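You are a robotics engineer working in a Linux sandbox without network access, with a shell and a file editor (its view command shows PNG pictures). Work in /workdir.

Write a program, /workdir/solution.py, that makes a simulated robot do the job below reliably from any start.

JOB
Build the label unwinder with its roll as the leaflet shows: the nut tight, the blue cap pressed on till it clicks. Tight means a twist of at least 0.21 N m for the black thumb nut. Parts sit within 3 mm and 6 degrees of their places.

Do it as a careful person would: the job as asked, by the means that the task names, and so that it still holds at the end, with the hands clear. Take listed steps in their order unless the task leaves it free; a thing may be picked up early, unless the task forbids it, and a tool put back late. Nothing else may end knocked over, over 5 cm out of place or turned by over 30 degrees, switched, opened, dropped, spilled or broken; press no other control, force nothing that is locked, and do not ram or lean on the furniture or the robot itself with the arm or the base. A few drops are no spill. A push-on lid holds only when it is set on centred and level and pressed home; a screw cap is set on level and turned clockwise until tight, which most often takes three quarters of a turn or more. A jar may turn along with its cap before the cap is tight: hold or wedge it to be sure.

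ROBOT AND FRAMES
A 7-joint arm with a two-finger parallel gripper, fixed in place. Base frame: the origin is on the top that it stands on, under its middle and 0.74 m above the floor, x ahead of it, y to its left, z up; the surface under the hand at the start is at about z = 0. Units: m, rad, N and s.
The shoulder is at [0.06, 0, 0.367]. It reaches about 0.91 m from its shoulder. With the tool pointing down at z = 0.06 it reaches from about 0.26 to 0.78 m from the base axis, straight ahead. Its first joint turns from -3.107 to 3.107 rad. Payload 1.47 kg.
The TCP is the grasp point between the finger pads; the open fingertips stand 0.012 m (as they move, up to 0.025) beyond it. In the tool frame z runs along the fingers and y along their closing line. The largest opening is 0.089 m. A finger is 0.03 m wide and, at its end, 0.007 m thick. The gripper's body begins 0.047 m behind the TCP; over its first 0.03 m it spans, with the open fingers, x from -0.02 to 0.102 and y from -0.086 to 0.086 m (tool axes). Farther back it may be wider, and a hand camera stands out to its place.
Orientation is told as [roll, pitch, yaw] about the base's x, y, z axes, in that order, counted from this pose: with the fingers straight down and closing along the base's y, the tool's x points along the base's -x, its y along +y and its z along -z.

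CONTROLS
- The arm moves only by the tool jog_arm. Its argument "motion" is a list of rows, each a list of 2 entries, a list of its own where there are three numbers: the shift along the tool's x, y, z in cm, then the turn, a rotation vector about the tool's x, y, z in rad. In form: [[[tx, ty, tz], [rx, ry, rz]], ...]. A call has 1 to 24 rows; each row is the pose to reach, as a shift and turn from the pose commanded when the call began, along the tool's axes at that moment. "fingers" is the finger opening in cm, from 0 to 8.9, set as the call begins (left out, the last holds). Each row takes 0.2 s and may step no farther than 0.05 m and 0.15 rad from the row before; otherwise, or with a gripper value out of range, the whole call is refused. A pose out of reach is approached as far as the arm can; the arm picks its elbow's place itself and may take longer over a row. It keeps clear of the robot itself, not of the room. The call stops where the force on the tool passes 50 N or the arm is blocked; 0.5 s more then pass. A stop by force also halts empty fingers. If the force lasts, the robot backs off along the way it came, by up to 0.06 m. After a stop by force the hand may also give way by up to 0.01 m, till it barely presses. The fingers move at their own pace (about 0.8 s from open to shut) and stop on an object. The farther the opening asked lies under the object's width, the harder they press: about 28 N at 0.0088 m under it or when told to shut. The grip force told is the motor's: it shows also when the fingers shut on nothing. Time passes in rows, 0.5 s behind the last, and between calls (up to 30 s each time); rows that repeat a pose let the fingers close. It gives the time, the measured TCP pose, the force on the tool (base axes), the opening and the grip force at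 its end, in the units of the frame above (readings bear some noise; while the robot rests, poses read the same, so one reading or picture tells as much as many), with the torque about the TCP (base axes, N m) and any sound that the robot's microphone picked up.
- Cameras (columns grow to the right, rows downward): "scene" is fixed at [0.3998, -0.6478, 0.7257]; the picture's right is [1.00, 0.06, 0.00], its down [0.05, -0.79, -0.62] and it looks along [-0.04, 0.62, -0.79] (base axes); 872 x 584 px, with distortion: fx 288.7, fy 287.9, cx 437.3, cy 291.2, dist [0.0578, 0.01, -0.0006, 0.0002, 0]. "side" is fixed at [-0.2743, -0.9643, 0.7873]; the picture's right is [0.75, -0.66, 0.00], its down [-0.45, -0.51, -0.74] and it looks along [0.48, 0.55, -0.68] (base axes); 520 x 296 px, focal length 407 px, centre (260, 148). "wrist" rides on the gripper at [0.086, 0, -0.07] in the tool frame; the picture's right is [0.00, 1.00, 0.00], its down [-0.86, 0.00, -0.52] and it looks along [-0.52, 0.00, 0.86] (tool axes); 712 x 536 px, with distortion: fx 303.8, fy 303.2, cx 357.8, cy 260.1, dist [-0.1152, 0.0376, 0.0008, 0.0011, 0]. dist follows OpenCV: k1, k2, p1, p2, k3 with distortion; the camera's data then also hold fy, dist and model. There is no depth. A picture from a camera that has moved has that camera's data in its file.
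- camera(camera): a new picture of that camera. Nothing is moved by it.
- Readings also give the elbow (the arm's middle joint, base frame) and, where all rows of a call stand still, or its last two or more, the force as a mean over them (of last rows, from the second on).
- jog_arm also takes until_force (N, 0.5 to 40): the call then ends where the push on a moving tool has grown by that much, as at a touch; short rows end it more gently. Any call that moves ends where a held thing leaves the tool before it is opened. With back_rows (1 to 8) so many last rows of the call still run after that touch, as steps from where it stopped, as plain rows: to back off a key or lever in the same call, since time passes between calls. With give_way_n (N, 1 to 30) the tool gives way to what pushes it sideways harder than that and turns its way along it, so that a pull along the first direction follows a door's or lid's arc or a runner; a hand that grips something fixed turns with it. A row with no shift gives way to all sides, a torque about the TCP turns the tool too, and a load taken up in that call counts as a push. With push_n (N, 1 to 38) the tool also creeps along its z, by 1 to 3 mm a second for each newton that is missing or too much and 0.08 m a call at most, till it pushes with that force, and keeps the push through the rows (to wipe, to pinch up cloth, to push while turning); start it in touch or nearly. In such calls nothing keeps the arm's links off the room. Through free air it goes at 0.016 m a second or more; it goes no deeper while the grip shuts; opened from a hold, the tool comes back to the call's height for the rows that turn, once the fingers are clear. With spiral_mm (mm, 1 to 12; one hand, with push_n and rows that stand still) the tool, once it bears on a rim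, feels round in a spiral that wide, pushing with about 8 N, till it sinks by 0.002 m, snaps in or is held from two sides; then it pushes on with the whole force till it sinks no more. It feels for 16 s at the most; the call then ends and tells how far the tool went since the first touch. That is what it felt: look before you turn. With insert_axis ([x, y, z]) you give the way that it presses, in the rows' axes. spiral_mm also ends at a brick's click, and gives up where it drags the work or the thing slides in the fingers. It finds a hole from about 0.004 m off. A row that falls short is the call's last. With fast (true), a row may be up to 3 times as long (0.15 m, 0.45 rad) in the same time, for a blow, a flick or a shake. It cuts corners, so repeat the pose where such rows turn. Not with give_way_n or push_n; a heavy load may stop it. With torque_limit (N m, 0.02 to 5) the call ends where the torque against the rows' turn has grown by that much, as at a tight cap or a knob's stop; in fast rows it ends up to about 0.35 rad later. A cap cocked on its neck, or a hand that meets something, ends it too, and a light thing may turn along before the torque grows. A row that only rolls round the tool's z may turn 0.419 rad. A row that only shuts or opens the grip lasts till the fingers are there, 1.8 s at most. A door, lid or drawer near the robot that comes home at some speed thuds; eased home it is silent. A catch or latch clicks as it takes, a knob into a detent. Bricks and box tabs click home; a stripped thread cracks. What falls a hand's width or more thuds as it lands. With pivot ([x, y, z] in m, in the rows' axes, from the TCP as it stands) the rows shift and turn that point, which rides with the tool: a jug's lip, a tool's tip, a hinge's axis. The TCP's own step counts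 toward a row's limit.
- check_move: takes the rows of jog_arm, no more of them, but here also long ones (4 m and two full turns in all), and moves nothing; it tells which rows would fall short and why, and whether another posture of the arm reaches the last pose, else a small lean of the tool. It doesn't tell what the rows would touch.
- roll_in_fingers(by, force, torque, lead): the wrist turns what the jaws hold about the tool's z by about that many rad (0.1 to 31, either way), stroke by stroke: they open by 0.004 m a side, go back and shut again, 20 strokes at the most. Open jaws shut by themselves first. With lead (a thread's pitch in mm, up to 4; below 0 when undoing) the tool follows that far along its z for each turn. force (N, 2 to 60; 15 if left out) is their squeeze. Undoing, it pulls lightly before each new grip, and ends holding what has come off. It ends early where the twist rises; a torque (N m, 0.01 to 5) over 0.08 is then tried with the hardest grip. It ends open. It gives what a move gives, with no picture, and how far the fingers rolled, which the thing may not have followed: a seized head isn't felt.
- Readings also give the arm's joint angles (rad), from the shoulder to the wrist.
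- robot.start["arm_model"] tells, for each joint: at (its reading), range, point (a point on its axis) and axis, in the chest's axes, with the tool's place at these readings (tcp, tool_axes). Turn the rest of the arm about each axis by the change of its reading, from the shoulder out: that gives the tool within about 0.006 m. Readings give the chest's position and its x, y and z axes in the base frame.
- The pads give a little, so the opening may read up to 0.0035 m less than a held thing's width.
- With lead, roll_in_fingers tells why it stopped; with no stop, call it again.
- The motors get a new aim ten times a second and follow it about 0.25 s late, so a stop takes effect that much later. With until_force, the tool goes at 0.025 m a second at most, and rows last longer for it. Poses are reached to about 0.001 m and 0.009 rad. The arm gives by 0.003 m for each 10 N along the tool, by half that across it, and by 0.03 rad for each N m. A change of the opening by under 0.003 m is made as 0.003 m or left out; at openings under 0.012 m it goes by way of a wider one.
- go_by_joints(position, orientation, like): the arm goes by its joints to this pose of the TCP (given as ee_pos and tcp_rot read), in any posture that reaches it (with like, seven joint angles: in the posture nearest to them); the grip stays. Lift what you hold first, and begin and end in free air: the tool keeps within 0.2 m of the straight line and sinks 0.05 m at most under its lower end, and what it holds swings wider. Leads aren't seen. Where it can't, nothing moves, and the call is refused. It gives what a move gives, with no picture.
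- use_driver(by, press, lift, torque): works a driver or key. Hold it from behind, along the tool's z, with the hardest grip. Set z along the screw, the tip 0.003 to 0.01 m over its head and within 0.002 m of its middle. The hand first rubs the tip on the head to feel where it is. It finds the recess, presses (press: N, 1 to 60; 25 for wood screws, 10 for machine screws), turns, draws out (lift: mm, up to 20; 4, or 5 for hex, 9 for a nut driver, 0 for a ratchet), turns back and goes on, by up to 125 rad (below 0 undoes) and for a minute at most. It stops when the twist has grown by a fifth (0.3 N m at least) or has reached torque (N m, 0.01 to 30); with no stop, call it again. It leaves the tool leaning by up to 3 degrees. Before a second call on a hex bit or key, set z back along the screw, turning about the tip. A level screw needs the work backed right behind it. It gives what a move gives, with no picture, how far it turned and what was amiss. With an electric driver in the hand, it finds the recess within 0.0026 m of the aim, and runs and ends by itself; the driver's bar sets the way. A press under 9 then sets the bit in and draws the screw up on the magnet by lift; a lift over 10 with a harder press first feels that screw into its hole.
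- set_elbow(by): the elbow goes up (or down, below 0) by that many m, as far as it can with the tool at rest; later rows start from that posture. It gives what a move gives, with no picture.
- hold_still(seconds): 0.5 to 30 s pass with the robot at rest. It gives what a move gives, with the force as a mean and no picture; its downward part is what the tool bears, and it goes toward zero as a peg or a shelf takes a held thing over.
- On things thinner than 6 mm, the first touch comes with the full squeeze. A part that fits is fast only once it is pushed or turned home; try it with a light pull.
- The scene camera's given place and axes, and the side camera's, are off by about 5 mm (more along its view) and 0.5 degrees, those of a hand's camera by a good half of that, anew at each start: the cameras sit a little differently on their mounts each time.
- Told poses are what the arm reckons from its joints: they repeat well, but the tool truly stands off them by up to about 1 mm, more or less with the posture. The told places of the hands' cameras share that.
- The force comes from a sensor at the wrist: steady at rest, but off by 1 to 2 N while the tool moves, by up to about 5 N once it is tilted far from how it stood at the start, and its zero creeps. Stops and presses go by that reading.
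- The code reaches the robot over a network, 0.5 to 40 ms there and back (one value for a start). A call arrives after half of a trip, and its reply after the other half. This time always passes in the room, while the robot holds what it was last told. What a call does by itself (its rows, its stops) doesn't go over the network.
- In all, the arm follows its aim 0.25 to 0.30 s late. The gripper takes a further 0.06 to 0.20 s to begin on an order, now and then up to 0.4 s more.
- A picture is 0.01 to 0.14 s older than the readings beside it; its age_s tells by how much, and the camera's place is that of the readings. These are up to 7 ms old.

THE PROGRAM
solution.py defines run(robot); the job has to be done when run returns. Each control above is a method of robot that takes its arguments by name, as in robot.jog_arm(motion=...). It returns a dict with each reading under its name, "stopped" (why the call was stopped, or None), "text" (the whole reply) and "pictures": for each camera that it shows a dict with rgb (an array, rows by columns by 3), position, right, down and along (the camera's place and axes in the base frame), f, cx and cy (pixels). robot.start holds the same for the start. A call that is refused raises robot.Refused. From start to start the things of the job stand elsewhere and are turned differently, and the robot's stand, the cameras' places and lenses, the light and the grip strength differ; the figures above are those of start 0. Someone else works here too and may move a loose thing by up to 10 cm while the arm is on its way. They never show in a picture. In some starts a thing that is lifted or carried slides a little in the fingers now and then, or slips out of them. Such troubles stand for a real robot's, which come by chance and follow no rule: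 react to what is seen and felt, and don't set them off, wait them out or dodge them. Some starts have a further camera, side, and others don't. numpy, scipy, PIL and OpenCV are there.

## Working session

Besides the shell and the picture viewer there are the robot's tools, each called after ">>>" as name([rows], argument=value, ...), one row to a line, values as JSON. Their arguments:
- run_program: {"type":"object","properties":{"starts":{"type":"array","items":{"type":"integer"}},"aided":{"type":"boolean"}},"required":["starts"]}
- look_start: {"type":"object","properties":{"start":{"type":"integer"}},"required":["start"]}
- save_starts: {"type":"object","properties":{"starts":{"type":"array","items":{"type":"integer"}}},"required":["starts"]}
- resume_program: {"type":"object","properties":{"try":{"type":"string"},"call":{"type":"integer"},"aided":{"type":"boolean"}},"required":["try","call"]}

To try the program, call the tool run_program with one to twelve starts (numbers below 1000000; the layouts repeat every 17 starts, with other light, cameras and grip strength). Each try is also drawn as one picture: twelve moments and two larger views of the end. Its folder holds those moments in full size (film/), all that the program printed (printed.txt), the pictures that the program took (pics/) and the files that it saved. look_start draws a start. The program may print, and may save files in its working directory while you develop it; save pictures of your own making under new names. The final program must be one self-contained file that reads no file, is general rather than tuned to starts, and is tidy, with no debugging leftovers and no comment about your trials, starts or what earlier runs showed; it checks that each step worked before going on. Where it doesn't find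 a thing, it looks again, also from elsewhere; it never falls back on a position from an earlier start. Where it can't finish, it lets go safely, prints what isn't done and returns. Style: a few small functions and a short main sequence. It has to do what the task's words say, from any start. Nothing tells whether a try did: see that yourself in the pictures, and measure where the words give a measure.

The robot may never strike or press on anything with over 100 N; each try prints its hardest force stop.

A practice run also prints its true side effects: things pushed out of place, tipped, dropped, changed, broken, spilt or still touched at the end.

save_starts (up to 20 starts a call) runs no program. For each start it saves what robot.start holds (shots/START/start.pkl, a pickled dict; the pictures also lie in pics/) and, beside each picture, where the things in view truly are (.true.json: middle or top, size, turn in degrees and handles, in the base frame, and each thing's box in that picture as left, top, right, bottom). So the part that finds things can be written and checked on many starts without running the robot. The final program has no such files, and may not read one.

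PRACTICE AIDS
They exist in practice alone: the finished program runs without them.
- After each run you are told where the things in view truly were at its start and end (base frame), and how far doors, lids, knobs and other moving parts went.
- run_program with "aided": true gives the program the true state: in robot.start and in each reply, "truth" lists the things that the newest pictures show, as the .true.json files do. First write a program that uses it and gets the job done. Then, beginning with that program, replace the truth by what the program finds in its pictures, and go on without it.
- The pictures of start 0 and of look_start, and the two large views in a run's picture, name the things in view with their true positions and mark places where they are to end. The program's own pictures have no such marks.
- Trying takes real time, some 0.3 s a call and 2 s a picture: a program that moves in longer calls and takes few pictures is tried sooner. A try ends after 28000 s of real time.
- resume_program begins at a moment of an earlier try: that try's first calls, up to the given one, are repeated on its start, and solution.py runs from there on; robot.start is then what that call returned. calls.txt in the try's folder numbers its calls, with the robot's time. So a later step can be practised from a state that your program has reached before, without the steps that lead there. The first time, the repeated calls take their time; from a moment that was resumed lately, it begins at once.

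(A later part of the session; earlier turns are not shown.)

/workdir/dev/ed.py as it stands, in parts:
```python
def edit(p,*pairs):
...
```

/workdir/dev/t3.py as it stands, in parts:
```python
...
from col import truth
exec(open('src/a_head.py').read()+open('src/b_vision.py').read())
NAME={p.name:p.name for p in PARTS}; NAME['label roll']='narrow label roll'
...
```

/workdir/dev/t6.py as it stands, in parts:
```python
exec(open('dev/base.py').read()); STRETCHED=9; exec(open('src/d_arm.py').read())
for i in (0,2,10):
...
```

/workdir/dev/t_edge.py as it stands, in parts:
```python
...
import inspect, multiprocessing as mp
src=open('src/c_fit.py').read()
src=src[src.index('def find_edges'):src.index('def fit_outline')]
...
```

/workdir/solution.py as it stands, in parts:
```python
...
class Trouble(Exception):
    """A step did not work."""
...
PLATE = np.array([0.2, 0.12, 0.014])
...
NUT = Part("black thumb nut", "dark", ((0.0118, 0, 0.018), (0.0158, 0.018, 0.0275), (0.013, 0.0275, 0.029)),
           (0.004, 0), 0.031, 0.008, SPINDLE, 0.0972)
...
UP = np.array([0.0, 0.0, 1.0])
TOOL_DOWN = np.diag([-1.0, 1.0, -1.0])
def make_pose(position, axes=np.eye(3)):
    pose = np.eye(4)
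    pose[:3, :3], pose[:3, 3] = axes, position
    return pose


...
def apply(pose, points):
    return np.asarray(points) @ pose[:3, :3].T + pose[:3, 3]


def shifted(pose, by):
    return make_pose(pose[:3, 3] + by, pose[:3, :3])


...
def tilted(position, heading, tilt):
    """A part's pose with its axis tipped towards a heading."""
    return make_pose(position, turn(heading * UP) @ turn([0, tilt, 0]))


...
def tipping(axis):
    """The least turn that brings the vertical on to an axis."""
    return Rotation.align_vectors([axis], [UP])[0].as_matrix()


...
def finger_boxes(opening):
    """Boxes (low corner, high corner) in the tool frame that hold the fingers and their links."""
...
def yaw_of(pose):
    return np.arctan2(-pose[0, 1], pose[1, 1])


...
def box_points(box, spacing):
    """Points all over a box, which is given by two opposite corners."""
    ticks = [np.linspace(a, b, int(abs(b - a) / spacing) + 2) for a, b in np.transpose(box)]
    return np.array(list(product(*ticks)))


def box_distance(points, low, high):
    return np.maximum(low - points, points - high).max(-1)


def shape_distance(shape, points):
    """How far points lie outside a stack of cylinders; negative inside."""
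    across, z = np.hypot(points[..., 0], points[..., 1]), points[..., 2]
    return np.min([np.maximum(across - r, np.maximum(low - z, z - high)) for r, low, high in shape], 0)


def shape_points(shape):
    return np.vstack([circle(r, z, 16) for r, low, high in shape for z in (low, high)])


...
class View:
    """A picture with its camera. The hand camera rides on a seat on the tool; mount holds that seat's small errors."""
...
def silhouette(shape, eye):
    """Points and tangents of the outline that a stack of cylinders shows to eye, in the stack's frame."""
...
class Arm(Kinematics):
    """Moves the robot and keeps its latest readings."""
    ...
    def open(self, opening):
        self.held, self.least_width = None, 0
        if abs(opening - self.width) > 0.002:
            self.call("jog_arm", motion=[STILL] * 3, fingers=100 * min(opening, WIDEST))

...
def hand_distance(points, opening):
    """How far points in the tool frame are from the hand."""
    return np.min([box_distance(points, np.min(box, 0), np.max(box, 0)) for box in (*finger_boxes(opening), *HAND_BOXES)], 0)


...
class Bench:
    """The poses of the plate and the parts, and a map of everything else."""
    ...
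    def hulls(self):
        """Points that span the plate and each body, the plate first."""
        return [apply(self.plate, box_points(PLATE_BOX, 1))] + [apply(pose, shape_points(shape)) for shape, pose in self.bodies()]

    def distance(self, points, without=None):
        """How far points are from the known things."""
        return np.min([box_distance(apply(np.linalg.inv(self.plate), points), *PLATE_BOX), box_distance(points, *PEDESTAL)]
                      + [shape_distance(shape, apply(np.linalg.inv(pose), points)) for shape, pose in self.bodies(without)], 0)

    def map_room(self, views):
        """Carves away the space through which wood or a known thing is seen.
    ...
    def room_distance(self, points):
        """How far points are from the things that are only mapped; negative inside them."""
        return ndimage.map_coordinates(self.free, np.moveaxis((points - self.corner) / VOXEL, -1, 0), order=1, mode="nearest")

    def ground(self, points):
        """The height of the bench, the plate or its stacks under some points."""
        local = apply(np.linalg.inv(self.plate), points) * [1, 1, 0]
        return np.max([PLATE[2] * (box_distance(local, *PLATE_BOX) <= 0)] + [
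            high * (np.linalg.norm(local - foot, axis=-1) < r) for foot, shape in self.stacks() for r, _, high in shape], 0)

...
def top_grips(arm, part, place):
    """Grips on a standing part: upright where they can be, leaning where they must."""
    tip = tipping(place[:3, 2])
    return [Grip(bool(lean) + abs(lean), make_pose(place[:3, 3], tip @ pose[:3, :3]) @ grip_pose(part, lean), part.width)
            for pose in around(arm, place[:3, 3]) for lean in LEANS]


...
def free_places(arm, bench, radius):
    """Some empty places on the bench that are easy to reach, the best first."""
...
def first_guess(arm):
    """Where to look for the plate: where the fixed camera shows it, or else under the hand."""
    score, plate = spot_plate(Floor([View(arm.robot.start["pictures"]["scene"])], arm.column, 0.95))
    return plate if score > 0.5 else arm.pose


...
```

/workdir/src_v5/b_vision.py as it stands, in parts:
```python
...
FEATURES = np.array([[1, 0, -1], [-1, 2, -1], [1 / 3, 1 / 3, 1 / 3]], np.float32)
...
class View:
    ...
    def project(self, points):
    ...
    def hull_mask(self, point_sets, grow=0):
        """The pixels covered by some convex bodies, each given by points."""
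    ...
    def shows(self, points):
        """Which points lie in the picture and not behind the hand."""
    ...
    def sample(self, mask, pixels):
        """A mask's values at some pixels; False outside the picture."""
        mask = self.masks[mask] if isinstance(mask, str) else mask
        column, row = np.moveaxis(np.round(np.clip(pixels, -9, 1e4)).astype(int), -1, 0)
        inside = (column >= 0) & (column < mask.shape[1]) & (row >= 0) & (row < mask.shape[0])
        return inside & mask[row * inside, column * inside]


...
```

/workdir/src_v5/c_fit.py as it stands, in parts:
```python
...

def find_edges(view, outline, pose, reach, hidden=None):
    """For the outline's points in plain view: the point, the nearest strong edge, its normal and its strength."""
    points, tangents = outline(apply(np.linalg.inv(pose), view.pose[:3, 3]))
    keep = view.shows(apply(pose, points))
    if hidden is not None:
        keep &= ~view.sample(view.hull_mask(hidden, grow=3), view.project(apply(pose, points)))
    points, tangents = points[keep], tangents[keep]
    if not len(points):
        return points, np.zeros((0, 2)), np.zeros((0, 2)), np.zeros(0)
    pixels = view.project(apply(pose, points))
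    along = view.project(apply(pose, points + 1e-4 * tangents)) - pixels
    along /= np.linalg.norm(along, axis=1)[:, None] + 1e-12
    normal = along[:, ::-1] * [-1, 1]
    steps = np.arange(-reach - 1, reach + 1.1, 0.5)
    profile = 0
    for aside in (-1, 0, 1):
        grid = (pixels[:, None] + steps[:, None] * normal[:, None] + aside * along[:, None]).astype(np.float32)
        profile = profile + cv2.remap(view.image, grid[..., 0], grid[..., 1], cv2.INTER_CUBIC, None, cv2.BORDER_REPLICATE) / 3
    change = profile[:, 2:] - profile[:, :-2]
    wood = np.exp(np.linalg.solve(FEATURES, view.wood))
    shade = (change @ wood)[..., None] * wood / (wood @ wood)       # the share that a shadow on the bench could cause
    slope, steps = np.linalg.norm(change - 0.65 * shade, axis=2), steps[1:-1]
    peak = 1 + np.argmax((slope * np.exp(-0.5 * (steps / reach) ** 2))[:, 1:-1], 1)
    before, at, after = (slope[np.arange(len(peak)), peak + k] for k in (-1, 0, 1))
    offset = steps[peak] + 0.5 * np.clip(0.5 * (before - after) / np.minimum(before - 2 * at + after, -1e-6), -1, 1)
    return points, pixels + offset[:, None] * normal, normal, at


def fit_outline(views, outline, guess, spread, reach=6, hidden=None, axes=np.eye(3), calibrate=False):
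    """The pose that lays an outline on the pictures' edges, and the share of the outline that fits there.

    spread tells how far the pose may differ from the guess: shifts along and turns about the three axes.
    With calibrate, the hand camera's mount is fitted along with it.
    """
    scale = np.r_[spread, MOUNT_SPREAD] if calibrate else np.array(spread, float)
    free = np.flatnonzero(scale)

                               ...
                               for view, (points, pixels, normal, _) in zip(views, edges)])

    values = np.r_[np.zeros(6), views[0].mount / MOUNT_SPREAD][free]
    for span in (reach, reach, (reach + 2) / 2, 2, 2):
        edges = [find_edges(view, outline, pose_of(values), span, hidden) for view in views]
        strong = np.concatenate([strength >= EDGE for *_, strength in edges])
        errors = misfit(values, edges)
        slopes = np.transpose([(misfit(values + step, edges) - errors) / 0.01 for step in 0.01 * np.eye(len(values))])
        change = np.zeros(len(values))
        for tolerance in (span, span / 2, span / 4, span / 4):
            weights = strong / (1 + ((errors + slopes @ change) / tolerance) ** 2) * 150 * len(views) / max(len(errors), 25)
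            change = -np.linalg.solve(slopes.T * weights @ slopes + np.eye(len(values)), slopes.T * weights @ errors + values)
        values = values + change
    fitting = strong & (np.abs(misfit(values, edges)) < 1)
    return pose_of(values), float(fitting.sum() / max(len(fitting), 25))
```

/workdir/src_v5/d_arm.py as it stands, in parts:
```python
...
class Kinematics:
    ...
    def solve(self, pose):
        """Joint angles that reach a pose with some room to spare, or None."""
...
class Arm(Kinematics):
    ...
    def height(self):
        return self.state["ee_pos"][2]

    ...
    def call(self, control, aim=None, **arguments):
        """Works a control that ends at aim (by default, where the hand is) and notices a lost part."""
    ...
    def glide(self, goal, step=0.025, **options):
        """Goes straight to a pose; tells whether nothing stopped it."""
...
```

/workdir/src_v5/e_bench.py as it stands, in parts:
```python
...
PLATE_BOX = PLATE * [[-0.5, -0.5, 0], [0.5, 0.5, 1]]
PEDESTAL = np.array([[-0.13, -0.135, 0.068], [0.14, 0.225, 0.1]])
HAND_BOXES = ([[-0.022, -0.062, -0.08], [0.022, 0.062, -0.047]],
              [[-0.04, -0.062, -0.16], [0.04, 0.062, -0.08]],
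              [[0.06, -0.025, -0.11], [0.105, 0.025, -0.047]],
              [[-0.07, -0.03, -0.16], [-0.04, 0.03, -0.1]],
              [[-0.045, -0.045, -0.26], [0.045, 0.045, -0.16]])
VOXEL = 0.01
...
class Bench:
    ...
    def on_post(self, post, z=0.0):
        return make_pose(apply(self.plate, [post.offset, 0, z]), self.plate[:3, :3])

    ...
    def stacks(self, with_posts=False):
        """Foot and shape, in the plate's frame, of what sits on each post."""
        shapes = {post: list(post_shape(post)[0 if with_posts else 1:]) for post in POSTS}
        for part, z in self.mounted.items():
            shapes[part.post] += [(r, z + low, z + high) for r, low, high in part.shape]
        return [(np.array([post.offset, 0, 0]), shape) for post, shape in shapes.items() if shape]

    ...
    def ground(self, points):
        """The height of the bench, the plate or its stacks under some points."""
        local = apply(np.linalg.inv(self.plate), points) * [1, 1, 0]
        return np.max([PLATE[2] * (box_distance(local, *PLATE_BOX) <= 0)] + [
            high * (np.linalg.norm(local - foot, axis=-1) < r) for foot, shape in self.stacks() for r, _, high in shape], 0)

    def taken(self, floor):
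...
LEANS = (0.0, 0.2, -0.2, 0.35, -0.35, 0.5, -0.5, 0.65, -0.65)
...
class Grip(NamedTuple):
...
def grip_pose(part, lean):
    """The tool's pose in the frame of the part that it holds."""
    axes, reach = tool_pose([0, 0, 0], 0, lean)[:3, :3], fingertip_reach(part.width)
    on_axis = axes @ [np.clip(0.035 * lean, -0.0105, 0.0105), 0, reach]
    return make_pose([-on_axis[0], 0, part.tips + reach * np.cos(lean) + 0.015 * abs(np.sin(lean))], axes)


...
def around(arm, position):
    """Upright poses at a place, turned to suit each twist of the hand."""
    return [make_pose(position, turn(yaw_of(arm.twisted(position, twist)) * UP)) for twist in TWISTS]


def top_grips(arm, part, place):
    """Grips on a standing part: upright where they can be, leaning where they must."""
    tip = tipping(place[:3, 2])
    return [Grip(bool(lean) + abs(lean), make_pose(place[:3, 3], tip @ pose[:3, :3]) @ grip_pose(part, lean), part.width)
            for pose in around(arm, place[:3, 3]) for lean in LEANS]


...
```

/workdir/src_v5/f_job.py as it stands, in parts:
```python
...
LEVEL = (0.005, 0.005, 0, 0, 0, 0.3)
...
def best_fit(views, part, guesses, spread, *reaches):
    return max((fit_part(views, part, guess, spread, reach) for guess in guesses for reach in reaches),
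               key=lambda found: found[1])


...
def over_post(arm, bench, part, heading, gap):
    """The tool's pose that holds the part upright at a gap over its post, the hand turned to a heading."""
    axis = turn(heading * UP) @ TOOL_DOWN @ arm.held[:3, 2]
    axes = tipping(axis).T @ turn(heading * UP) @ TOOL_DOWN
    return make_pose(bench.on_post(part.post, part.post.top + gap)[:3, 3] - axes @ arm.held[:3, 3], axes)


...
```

```bash
cd /workdir; cat dev/ed.py; cat > dev/unused.py <<'EOF'
import ast, sys, collections
src = open('/workdir/solution.py').read()
tree = ast.parse(src)
loads = collections.Counter()
for n in ast.walk(tree):
    if isinstance(n, ast.Name) and isinstance(n.ctx, ast.Load): loads[n.id] += 1
    if isinstance(n, ast.Attribute) and isinstance(n.ctx, ast.Load): loads[n.attr] += 1
defs = []
for n in tree.body:
    if isinstance(n, (ast.FunctionDef, ast.ClassDef)):
        defs.append(n.name)
        if isinstance(n, ast.ClassDef):
            for m in n.body:
                if isinstance(m, ast.FunctionDef): defs.append(m.name)
                if isinstance(m, ast.AnnAssign): defs.append(m.target.id)
    elif isinstance(n, ast.Assign):
        for t in n.targets:
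            for x in ast.walk(t):
                if isinstance(x, ast.Name): defs.append(x.id)
    elif isinstance(n, (ast.Import, ast.ImportFrom)):
        defs += [a.asname or a.name for a in n.names]
print('unused', [d for d in defs if not loads[d] and not d.startswith('__')])
print('dupes', [d for d, c in collections.Counter(defs).items() if c > 1])
for f in ast.walk(tree):
    if isinstance(f, ast.FunctionDef):
        st = {x.id for x in ast.walk(f) if isinstance(x, ast.Name) and isinstance(x.ctx, ast.Store)} | {a.arg for a in f.args.args}
        ld = {x.id for x in ast.walk(f) if isinstance(x, ast.Name) and isinstance(x.ctx, ast.Load)}
        if st - ld - {'_', 'self'}: print(f.name, 'unused locals', st - ld - {'_', 'self'})
        n = f.end_lineno - f.lineno + 1
        if n > 24: print('long', f.name, n)
EOF
./mk final; python3 dev/unused.py
```

```text
def edit(p,*pairs):
    s=open(p).read()
    for a,b in pairs:
        if isinstance(a,tuple):
            i=s.index(a[0]); j=len(s) if a[1] is None else s.index(a[1],i); s=s[:i]+b+s[j:]
        else:
            assert s.count(a)==1,(p,a,s.count(a)); s=s.replace(a,b)
    open(p,'w').write(s)
1433 solution.py
unused ['run']
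dupes ['radius', 'width', 'height', '__init__', 'pose']
long find_edges 26
long fit_outline 34
long search 25
```

```bash
cd /workdir; cp solution.py /tmp/before.py; awk '{ if (length($0) > 120) print FNR": "$0 }' solution.py
```

```text
230:     shade = ndimage.uniform_filter(np.minimum(bright, 0) * ground, 61) / (ndimage.uniform_filter(1.0 * ground, 61) + 0.05)
397:     return shape_distance(shape, points[:, None] + np.arange(-0.06, 0.1, 0.001)[:, None] * rays[:, None]).min(1) > -0.0002
410:             points.append(radius * np.array([np.cos(angle), np.sin(angle), 0]) + np.arange(low, high, 0.002)[:, None] * UP)
471:         profile = profile + cv2.remap(view.image, grid[..., 0], grid[..., 1], cv2.INTER_CUBIC, None, cv2.BORDER_REPLICATE) / 3
511:             weights = strong / (1 + ((errors + slopes @ change) / tolerance) ** 2) * 150 * len(views) / max(len(errors), 25)
512:             change = -np.linalg.solve(slopes.T * weights @ slopes + np.eye(len(values)), slopes.T * weights @ errors + values)
588:         return make_pose(self.state["ee_pos"], Rotation.from_euler("xyz", self.state["tcp_rot"]).as_matrix() @ TOOL_DOWN)
647:             raise Trouble(f"the hand did not get where it should ({'stopped' if self.state['stopped'] else 'out of reach'})")
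656:             self.call("go_by_joints", goal, position=goal[:3, 3].tolist(), orientation=angles.tolist(), like=joints.tolist())
731:     return np.min([box_distance(points, np.min(box, 0), np.max(box, 0)) for box in (*finger_boxes(opening), *HAND_BOXES)], 0)
774:         return [apply(self.plate, box_points(PLATE_BOX, 1))] + [apply(pose, shape_points(shape)) for shape, pose in self.bodies()]
778:         return np.min([box_distance(apply(np.linalg.inv(self.plate), points), *PLATE_BOX), box_distance(points, *PEDESTAL)]
779:                       + [shape_distance(shape, apply(np.linalg.inv(pose), points)) for shape, pose in self.bodies(without)], 0)
799:         return ndimage.map_coordinates(self.free, np.moveaxis((points - self.corner) / VOXEL, -1, 0), order=1, mode="nearest")
805:             high * (np.linalg.norm(local - foot, axis=-1) < r) for foot, shape in self.stacks() for r, _, high in shape], 0)
878:     return [Grip(bool(lean) + abs(lean), make_pose(place[:3, 3], tip @ pose[:3, :3]) @ grip_pose(part, lean), part.width)
934:     merit = np.minimum(room, 0.07) + 0.3 * np.minimum(headroom, 0.25) - 0.6 * np.maximum(np.abs(reach - 0.52) - 0.05, 0) - 0.04 * way
1049:     plate, fit = fit_outline([view], partial(base_outline, bench.stacks()), bench.plate, (0.002, 0.002, 0, 0, 0, 0.005), 5, hidden)
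1096:         pose, fit = fit_outline([view], partial(part_outline, part), guess, (0.0007, 0.0004, 0.002, 0, 0.01 + abs(swing), 0),
1124:             view.masks[part.colour] &= ~plate | (np.abs(np.log((view.image + 4) / (np.median(view.image[plate], 0) + 4))).max(2) > 0.3)
1153:     level = best_fit(views, part, [guess for guess in guesses if abs(guess[2, 2] - round(guess[2, 2])) < 0.01], LEVEL, 6)
1272:         grips = [Grip(0.4 * (pose[:3, 0] @ bench.plate[:3, 0]) ** 2, over_post(arm, bench, part, yaw_of(pose), 0), arm.width)
1291:         return height() < down_to + 0.001 or arm.glide(shifted(arm.aim, (down_to - height()) * UP), step, until_force=force)
1315:         twists.append(arm.call("jog_arm", arm.aim @ tilted([0, 0, 0], 0.025, 0), motion=[[[0, 0, 0], [0, 0, 0.025]]])["torque"][2] - rest)
```

```bash
cd /workdir; cp -r src src_v6; cat > /tmp/tidy.py <<'EOF'
exec(open('dev/ed.py').read())
edit('src/b_vision.py',
("""    shade = ndimage.uniform_filter(np.minimum(bright, 0) * ground, 61) / (ndimage.uniform_filter(1.0 * ground, 61) + 0.05)
""","""    nearby = partial(ndimage.uniform_filter, size=61)
    shade = nearby(np.minimum(bright, 0) * ground) / (nearby(1.0 * ground) + 0.05)
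"""))
edit('src/c_fit.py',
("""    return shape_distance(shape, points[:, None] + np.arange(-0.06, 0.1, 0.001)[:, None] * rays[:, None]).min(1) > -0.0002
""","""    along_rays = points[:, None] + np.arange(-0.06, 0.1, 0.001)[:, None] * rays[:, None]
    return shape_distance(shape, along_rays).min(1) > -0.0002
"""),
("""            points.append(radius * np.array([np.cos(angle), np.sin(angle), 0]) + np.arange(low, high, 0.002)[:, None] * UP)
""","""            flank = radius * np.array([np.cos(angle), np.sin(angle), 0])
            points.append(flank + np.arange(low, high, 0.002)[:, None] * UP)
"""),
(("def find_edges(", "def fit_outline("),
'''def colour_slopes(view, pixels, along, normal, steps):
    """How fast the colour changes at some steps across an outline; what a shadow could cause counts for less."""
    profile = 0
    for aside in (-1, 0, 1):
        grid = (pixels[:, None] + steps[:, None] * normal[:, None] + aside * along[:, None]).astype(np.float32)
        colours = cv2.remap(view.image, grid[..., 0], grid[..., 1], cv2.INTER_CUBIC, None, cv2.BORDER_REPLICATE)
        profile = profile + colours / 3
    change = profile[:, 2:] - profile[:, :-2]
    wood = np.exp(np.linalg.solve(FEATURES, view.wood))
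    shade = (change @ wood)[..., None] * wood / (wood @ wood)
    return np.linalg.norm(change - 0.65 * shade, axis=2), steps[1:-1]


def find_edges(view, outline, pose, reach, hidden=None):
    """For the outline's points in plain view: the point, the nearest strong edge, its normal and its strength."""
    points, tangents = outline(apply(np.linalg.inv(pose), view.pose[:3, 3]))
    keep = view.shows(apply(pose, points))
    if hidden is not None:
        keep &= ~view.sample(view.hull_mask(hidden, grow=3), view.project(apply(pose, points)))
    points, tangents = points[keep], tangents[keep]
    if not len(points):
        return points, np.zeros((0, 2)), np.zeros((0, 2)), np.zeros(0)
    pixels = view.project(apply(pose, points))
    along = view.project(apply(pose, points + 1e-4 * tangents)) - pixels
    along /= np.linalg.norm(along, axis=1)[:, None] + 1e-12
    normal = along[:, ::-1] * [-1, 1]
    slope, steps = colour_slopes(view, pixels, along, normal, np.arange(-reach - 1, reach + 1.1, 0.5))
    peak = 1 + np.argmax((slope * np.exp(-0.5 * (steps / reach) ** 2))[:, 1:-1], 1)
    before, at, after = (slope[np.arange(len(peak)), peak + k] for k in (-1, 0, 1))
    offset = steps[peak] + 0.5 * np.clip(0.5 * (before - after) / np.minimum(before - 2 * at + after, -1e-6), -1, 1)
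    return points, pixels + offset[:, None] * normal, normal, at


def robust_step(values, errors, slopes, weights, span):
    """The change of some values that best cancels their errors, heeding large errors less and less."""
    change = np.zeros(len(values))
    for tolerance in (span, span / 2, span / 4, span / 4):
        weighted = slopes.T * weights / (1 + ((errors + slopes @ change) / tolerance) ** 2)
        change = -np.linalg.solve(weighted @ slopes + np.eye(len(values)), weighted @ errors + values)
    return change


'''),
(("        change = np.zeros(len(values))\n        for tolerance", "    fitting = strong"),
"""        values = values + robust_step(values, errors, slopes, strong * 150 * len(views) / max(len(errors), 25), span)
"""))
edit('src/d_arm.py',
("""        return make_pose(self.state["ee_pos"], Rotation.from_euler("xyz", self.state["tcp_rot"]).as_matrix() @ TOOL_DOWN)
""","""        turned = Rotation.from_euler("xyz", self.state["tcp_rot"]).as_matrix()
        return make_pose(self.state["ee_pos"], turned @ TOOL_DOWN)
"""),
("""            raise Trouble(f"the hand did not get where it should ({'stopped' if self.state['stopped'] else 'out of reach'})")
""","""            raise Trouble("the hand was stopped on its way" if self.state["stopped"] else "the hand fell short")
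"""),
("""            self.call("go_by_joints", goal, position=goal[:3, 3].tolist(), orientation=angles.tolist(), like=joints.tolist())
""","""            self.call("go_by_joints", goal,
                      position=goal[:3, 3].tolist(), orientation=angles.tolist(), like=joints.tolist())
"""))
edit('src/e_bench.py',
("""    return np.min([box_distance(points, np.min(box, 0), np.max(box, 0)) for box in (*finger_boxes(opening), *HAND_BOXES)], 0)
""","""    boxes = (*finger_boxes(opening), *HAND_BOXES)
    return np.min([box_distance(points, np.min(box, 0), np.max(box, 0)) for box in boxes], 0)
"""),
("""        return [apply(self.plate, box_points(PLATE_BOX, 1))] + [apply(pose, shape_points(shape)) for shape, pose in self.bodies()]
""","""        bodies = [apply(pose, shape_points(shape)) for shape, pose in self.bodies()]
        return [apply(self.plate, box_points(PLATE_BOX, 1)), *bodies]
"""),
("""        return np.min([box_distance(apply(np.linalg.inv(self.plate), points), *PLATE_BOX), box_distance(points, *PEDESTAL)]
                      + [shape_distance(shape, apply(np.linalg.inv(pose), points)) for shape, pose in self.bodies(without)], 0)
""","""        plate = box_distance(apply(np.linalg.inv(self.plate), points), *PLATE_BOX)
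        bodies = [shape_distance(shape, apply(np.linalg.inv(pose), points)) for shape, pose in self.bodies(without)]
        return np.min([plate, box_distance(points, *PEDESTAL), *bodies], 0)
"""),
("""        return ndimage.map_coordinates(self.free, np.moveaxis((points - self.corner) / VOXEL, -1, 0), order=1, mode="nearest")
""","""        cells = np.moveaxis((points - self.corner) / VOXEL, -1, 0)
        return ndimage.map_coordinates(self.free, cells, order=1, mode="nearest")
"""),
("""        return np.max([PLATE[2] * (box_distance(local, *PLATE_BOX) <= 0)] + [
            high * (np.linalg.norm(local - foot, axis=-1) < r) for foot, shape in self.stacks() for r, _, high in shape], 0)
""","""        tops = [high * (np.linalg.norm(local - foot, axis=-1) < r)
                for foot, shape in self.stacks() for r, _, high in shape]
        return np.max([PLATE[2] * (box_distance(local, *PLATE_BOX) <= 0), *tops], 0)
"""),
("""    tip = tipping(place[:3, 2])
    return [Grip(bool(lean) + abs(lean), make_pose(place[:3, 3], tip @ pose[:3, :3]) @ grip_pose(part, lean), part.width)
            for pose in around(arm, place[:3, 3]) for lean in LEANS]
""","""    poses = [make_pose(place[:3, 3], tipping(place[:3, 2]) @ pose[:3, :3]) for pose in around(arm, place[:3, 3])]
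    return [Grip(bool(lean) + abs(lean), pose @ grip_pose(part, lean), part.width) for pose in poses for lean in LEANS]
"""),
("""    merit = np.minimum(room, 0.07) + 0.3 * np.minimum(headroom, 0.25) - 0.6 * np.maximum(np.abs(reach - 0.52) - 0.05, 0) - 0.04 * way
""","""    awkward = np.maximum(np.abs(reach - 0.52) - 0.05, 0)
    merit = np.minimum(room, 0.07) + 0.3 * np.minimum(headroom, 0.25) - 0.6 * awkward - 0.04 * way
"""))
edit('src/f_job.py',
("""    plate, fit = fit_outline([view], partial(base_outline, bench.stacks()), bench.plate, (0.002, 0.002, 0, 0, 0, 0.005), 5, hidden)
""","""    outline = partial(base_outline, bench.stacks())
    plate, fit = fit_outline([view], outline, bench.plate, (0.002, 0.002, 0, 0, 0, 0.005), 5, hidden)
"""),
("""        pose, fit = fit_outline([view], partial(part_outline, part), guess, (0.0007, 0.0004, 0.002, 0, 0.01 + abs(swing), 0),
                                4, axes=view.tool[:3, :3])
""","""        spread = (0.0007, 0.0004, 0.002, 0, 0.01 + abs(swing), 0)
        pose, fit = fit_outline([view], partial(part_outline, part), guess, spread, 4, axes=view.tool[:3, :3])
"""),
("""            view.masks[part.colour] &= ~plate | (np.abs(np.log((view.image + 4) / (np.median(view.image[plate], 0) + 4))).max(2) > 0.3)
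""","""            unlike_plate = np.abs(np.log((view.image + 4) / (np.median(view.image[plate], 0) + 4))).max(2) > 0.3
            view.masks[part.colour] &= ~plate | unlike_plate
"""),
("""    level = best_fit(views, part, [guess for guess in guesses if abs(guess[2, 2] - round(guess[2, 2])) < 0.01], LEVEL, 6)
""","""    squarely = [guess for guess in guesses if abs(guess[2, 2] - round(guess[2, 2])) < 0.01]
    level = best_fit(views, part, squarely, LEVEL, 6)
"""),
("""        grips = [Grip(0.4 * (pose[:3, 0] @ bench.plate[:3, 0]) ** 2, over_post(arm, bench, part, yaw_of(pose), 0), arm.width)
                 for pose in around(arm, bench.on_post(part.post)[:3, 3])]
""","""        grips = [Grip(0.4 * (pose[:3, 0] @ bench.plate[:3, 0]) ** 2,
                      over_post(arm, bench, part, yaw_of(pose), 0), arm.width)
                 for pose in around(arm, bench.on_post(part.post)[:3, 3])]
"""),
("""        return height() < down_to + 0.001 or arm.glide(shifted(arm.aim, (down_to - height()) * UP), step, until_force=force)
""","""        way = height() - down_to
        return way < 0.001 or arm.glide(shifted(arm.aim, -way * UP), step, until_force=force)
"""),
("""        twists.append(arm.call("jog_arm", arm.aim @ tilted([0, 0, 0], 0.025, 0), motion=[[[0, 0, 0], [0, 0, 0.025]]])["torque"][2] - rest)
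""","""        reading = arm.call("jog_arm", arm.aim @ tilted([0, 0, 0], 0.025, 0), motion=[[[0, 0, 0], [0, 0, 0.025]]])
        twists.append(reading["torque"][2] - rest)
"""))
EOF
python3 /tmp/tidy.py && ./mk final && python3 dev/unused.py; awk '{ if (length($0) > 120) print FNR": "$0 }' solution.py; diff <(cat /tmp/before.py) solution.py | grep -c '^[<>]'; sed -n '/^def fit_outline/,/^# ---/p' solution.py; ls dev shots | head -80
```

```text
1459 solution.py
unused ['run']
dupes ['radius', 'width', 'height', '__init__', 'pose']
long fit_outline 30
long search 25
104
def fit_outline(views, outline, guess, spread, reach=6, hidden=None, axes=np.eye(3), calibrate=False):
    """The pose that lays an outline on the pictures' edges, and the share of the outline that fits there.

    spread tells how far the pose may differ from the guess: shifts along and turns about the three axes.
    With calibrate, the hand camera's mount is fitted along with it.
    """
    scale = np.r_[spread, MOUNT_SPREAD] if calibrate else np.array(spread, float)
    free = np.flatnonzero(scale)

    def pose_of(values):
        full = np.zeros(len(scale))
        full[free] = values * scale[free]
        if calibrate:
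            views[0].mount[:] = full[6:]
        return make_pose(guess[:3, 3] + axes @ full[:3], turn(axes @ full[3:6]) @ guess[:3, :3])

    def misfit(values, edges):
        pose = pose_of(values)
        return np.concatenate([((view.project(apply(pose, points)) - pixels) * normal).sum(1)
                               for view, (points, pixels, normal, _) in zip(views, edges)])

    values = np.r_[np.zeros(6), views[0].mount / MOUNT_SPREAD][free]
    for span in (reach, reach, (reach + 2) / 2, 2, 2):
        edges = [find_edges(view, outline, pose_of(values), span, hidden) for view in views]
        strong = np.concatenate([strength >= EDGE for *_, strength in edges])
        errors = misfit(values, edges)
        slopes = np.transpose([(misfit(values + step, edges) - errors) / 0.01 for step in 0.01 * np.eye(len(values))])
        values = values + robust_step(values, errors, slopes, strong * 150 * len(views) / max(len(errors), 25), span)
    fitting = strong & (np.abs(misfit(values, edges)) < 1)
    return pose_of(values), float(fitting.sum() / max(len(fitting), 25))


# ---------------------------------------------------------------- the arm
dev:
anyhow.py
anyhow2.py
base.py
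cast.py
cast2.py
col.py
crops.py
debug.py
drop.py
ed.py
fit0.py
flip.py
lib0.py
m1.py
m2.py
mount0.npy
ped.py
plates.py
plates2.py
slips.py
spots.py
sweep.py
t1.py
t2.py
t3.py
t4.py
t5.py
t6.py
t7.py
t8.py
t9.py
t_edge.py
unused.py
v.py

shots:
0
1
10
11
12
13
14
15
16
17
18
19
2
20
200
201
202
203
204
205
206
207
208
209
21
210
211
212
213
214
215
216
217
218
219
22
220
221
222
223
224
225
226
```

```bash
cd /workdir; cat > /tmp/eq.py <<'EOF'
import pickle, importlib.util, numpy as np, sys
def load(p, n):
    s = importlib.util.spec_from_file_location(n, p); m = importlib.util.module_from_spec(s); sys.modules[n] = m; s.loader.exec_module(m); return m
A, B = load('/tmp/before.py', 'A'), load('/workdir/solution.py', 'B')
class R: pass
for s in (0, 3, 7, 11, 205):
    r = R(); r.start = pickle.load(open(f'shots/{s}/start.pkl', 'rb'))
    out = []
    for M in (A, B):
        arm, bench = M.Arm(r), M.Bench()
        g = M.first_guess(arm)
        v = M.View(r.start['pictures']['scene'])
        pose, fit = M.fit_outline([v], M.plate_outline, g, M.ON_BENCH, 6)
        bench.plate = pose
        bench.mounted[M.BUSH] = 0.014
        bench.map_room([v])
        pts = pose[:3, 3] + M.box_points([[-.2, -.2, 0], [.2, .2, .1]], 0.03)
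        grips = M.top_grips(arm, M.RING, M.tilted(pose[:3, 3] + [0.1, 0.1, 0], 0.3, 0.2))
        out.append(np.r_[pose.ravel(), fit, bench.distance(pts), bench.ground(pts), bench.room_distance(pts), np.vstack(bench.hulls()).ravel(),
                   np.ravel([g.tool for g in grips]), np.ravel(M.free_places(arm, bench, 0.02)), M.hand_distance(pts - pose[:3, 3], 0.04),
                   v.masks['light'].sum(), np.ravel(M.silhouette(M.NUT.shape, np.array([.1, .05, .2]))[0]), arm.pose.ravel()])
    print(s, np.abs(out[0] - out[1]).max())
EOF
python3 /tmp/eq.py; grep -n -i "debug\|truth\|open(\|trial\|start [0-9]" solution.py
```

```text
0 0.0
3 0.0
7 1.887379141862766e-15
11 1.5543122344752192e-15
205 3.4416913763379853e-15
635:    def open(self, opening):
831:    def in_the_open(self, place):
1141:    views = look_towards(arm, np.r_[bench.in_the_open(place), TRAVEL_HEIGHT], place)
1192:    arm.open(WIDEST)
1224:        arm.open(grip.width + GAP)
1257:    arm.open(arm.width + GAP)
1414:    arm.open(handle.width + GAP)
1458:        arm.open(0.05)
```

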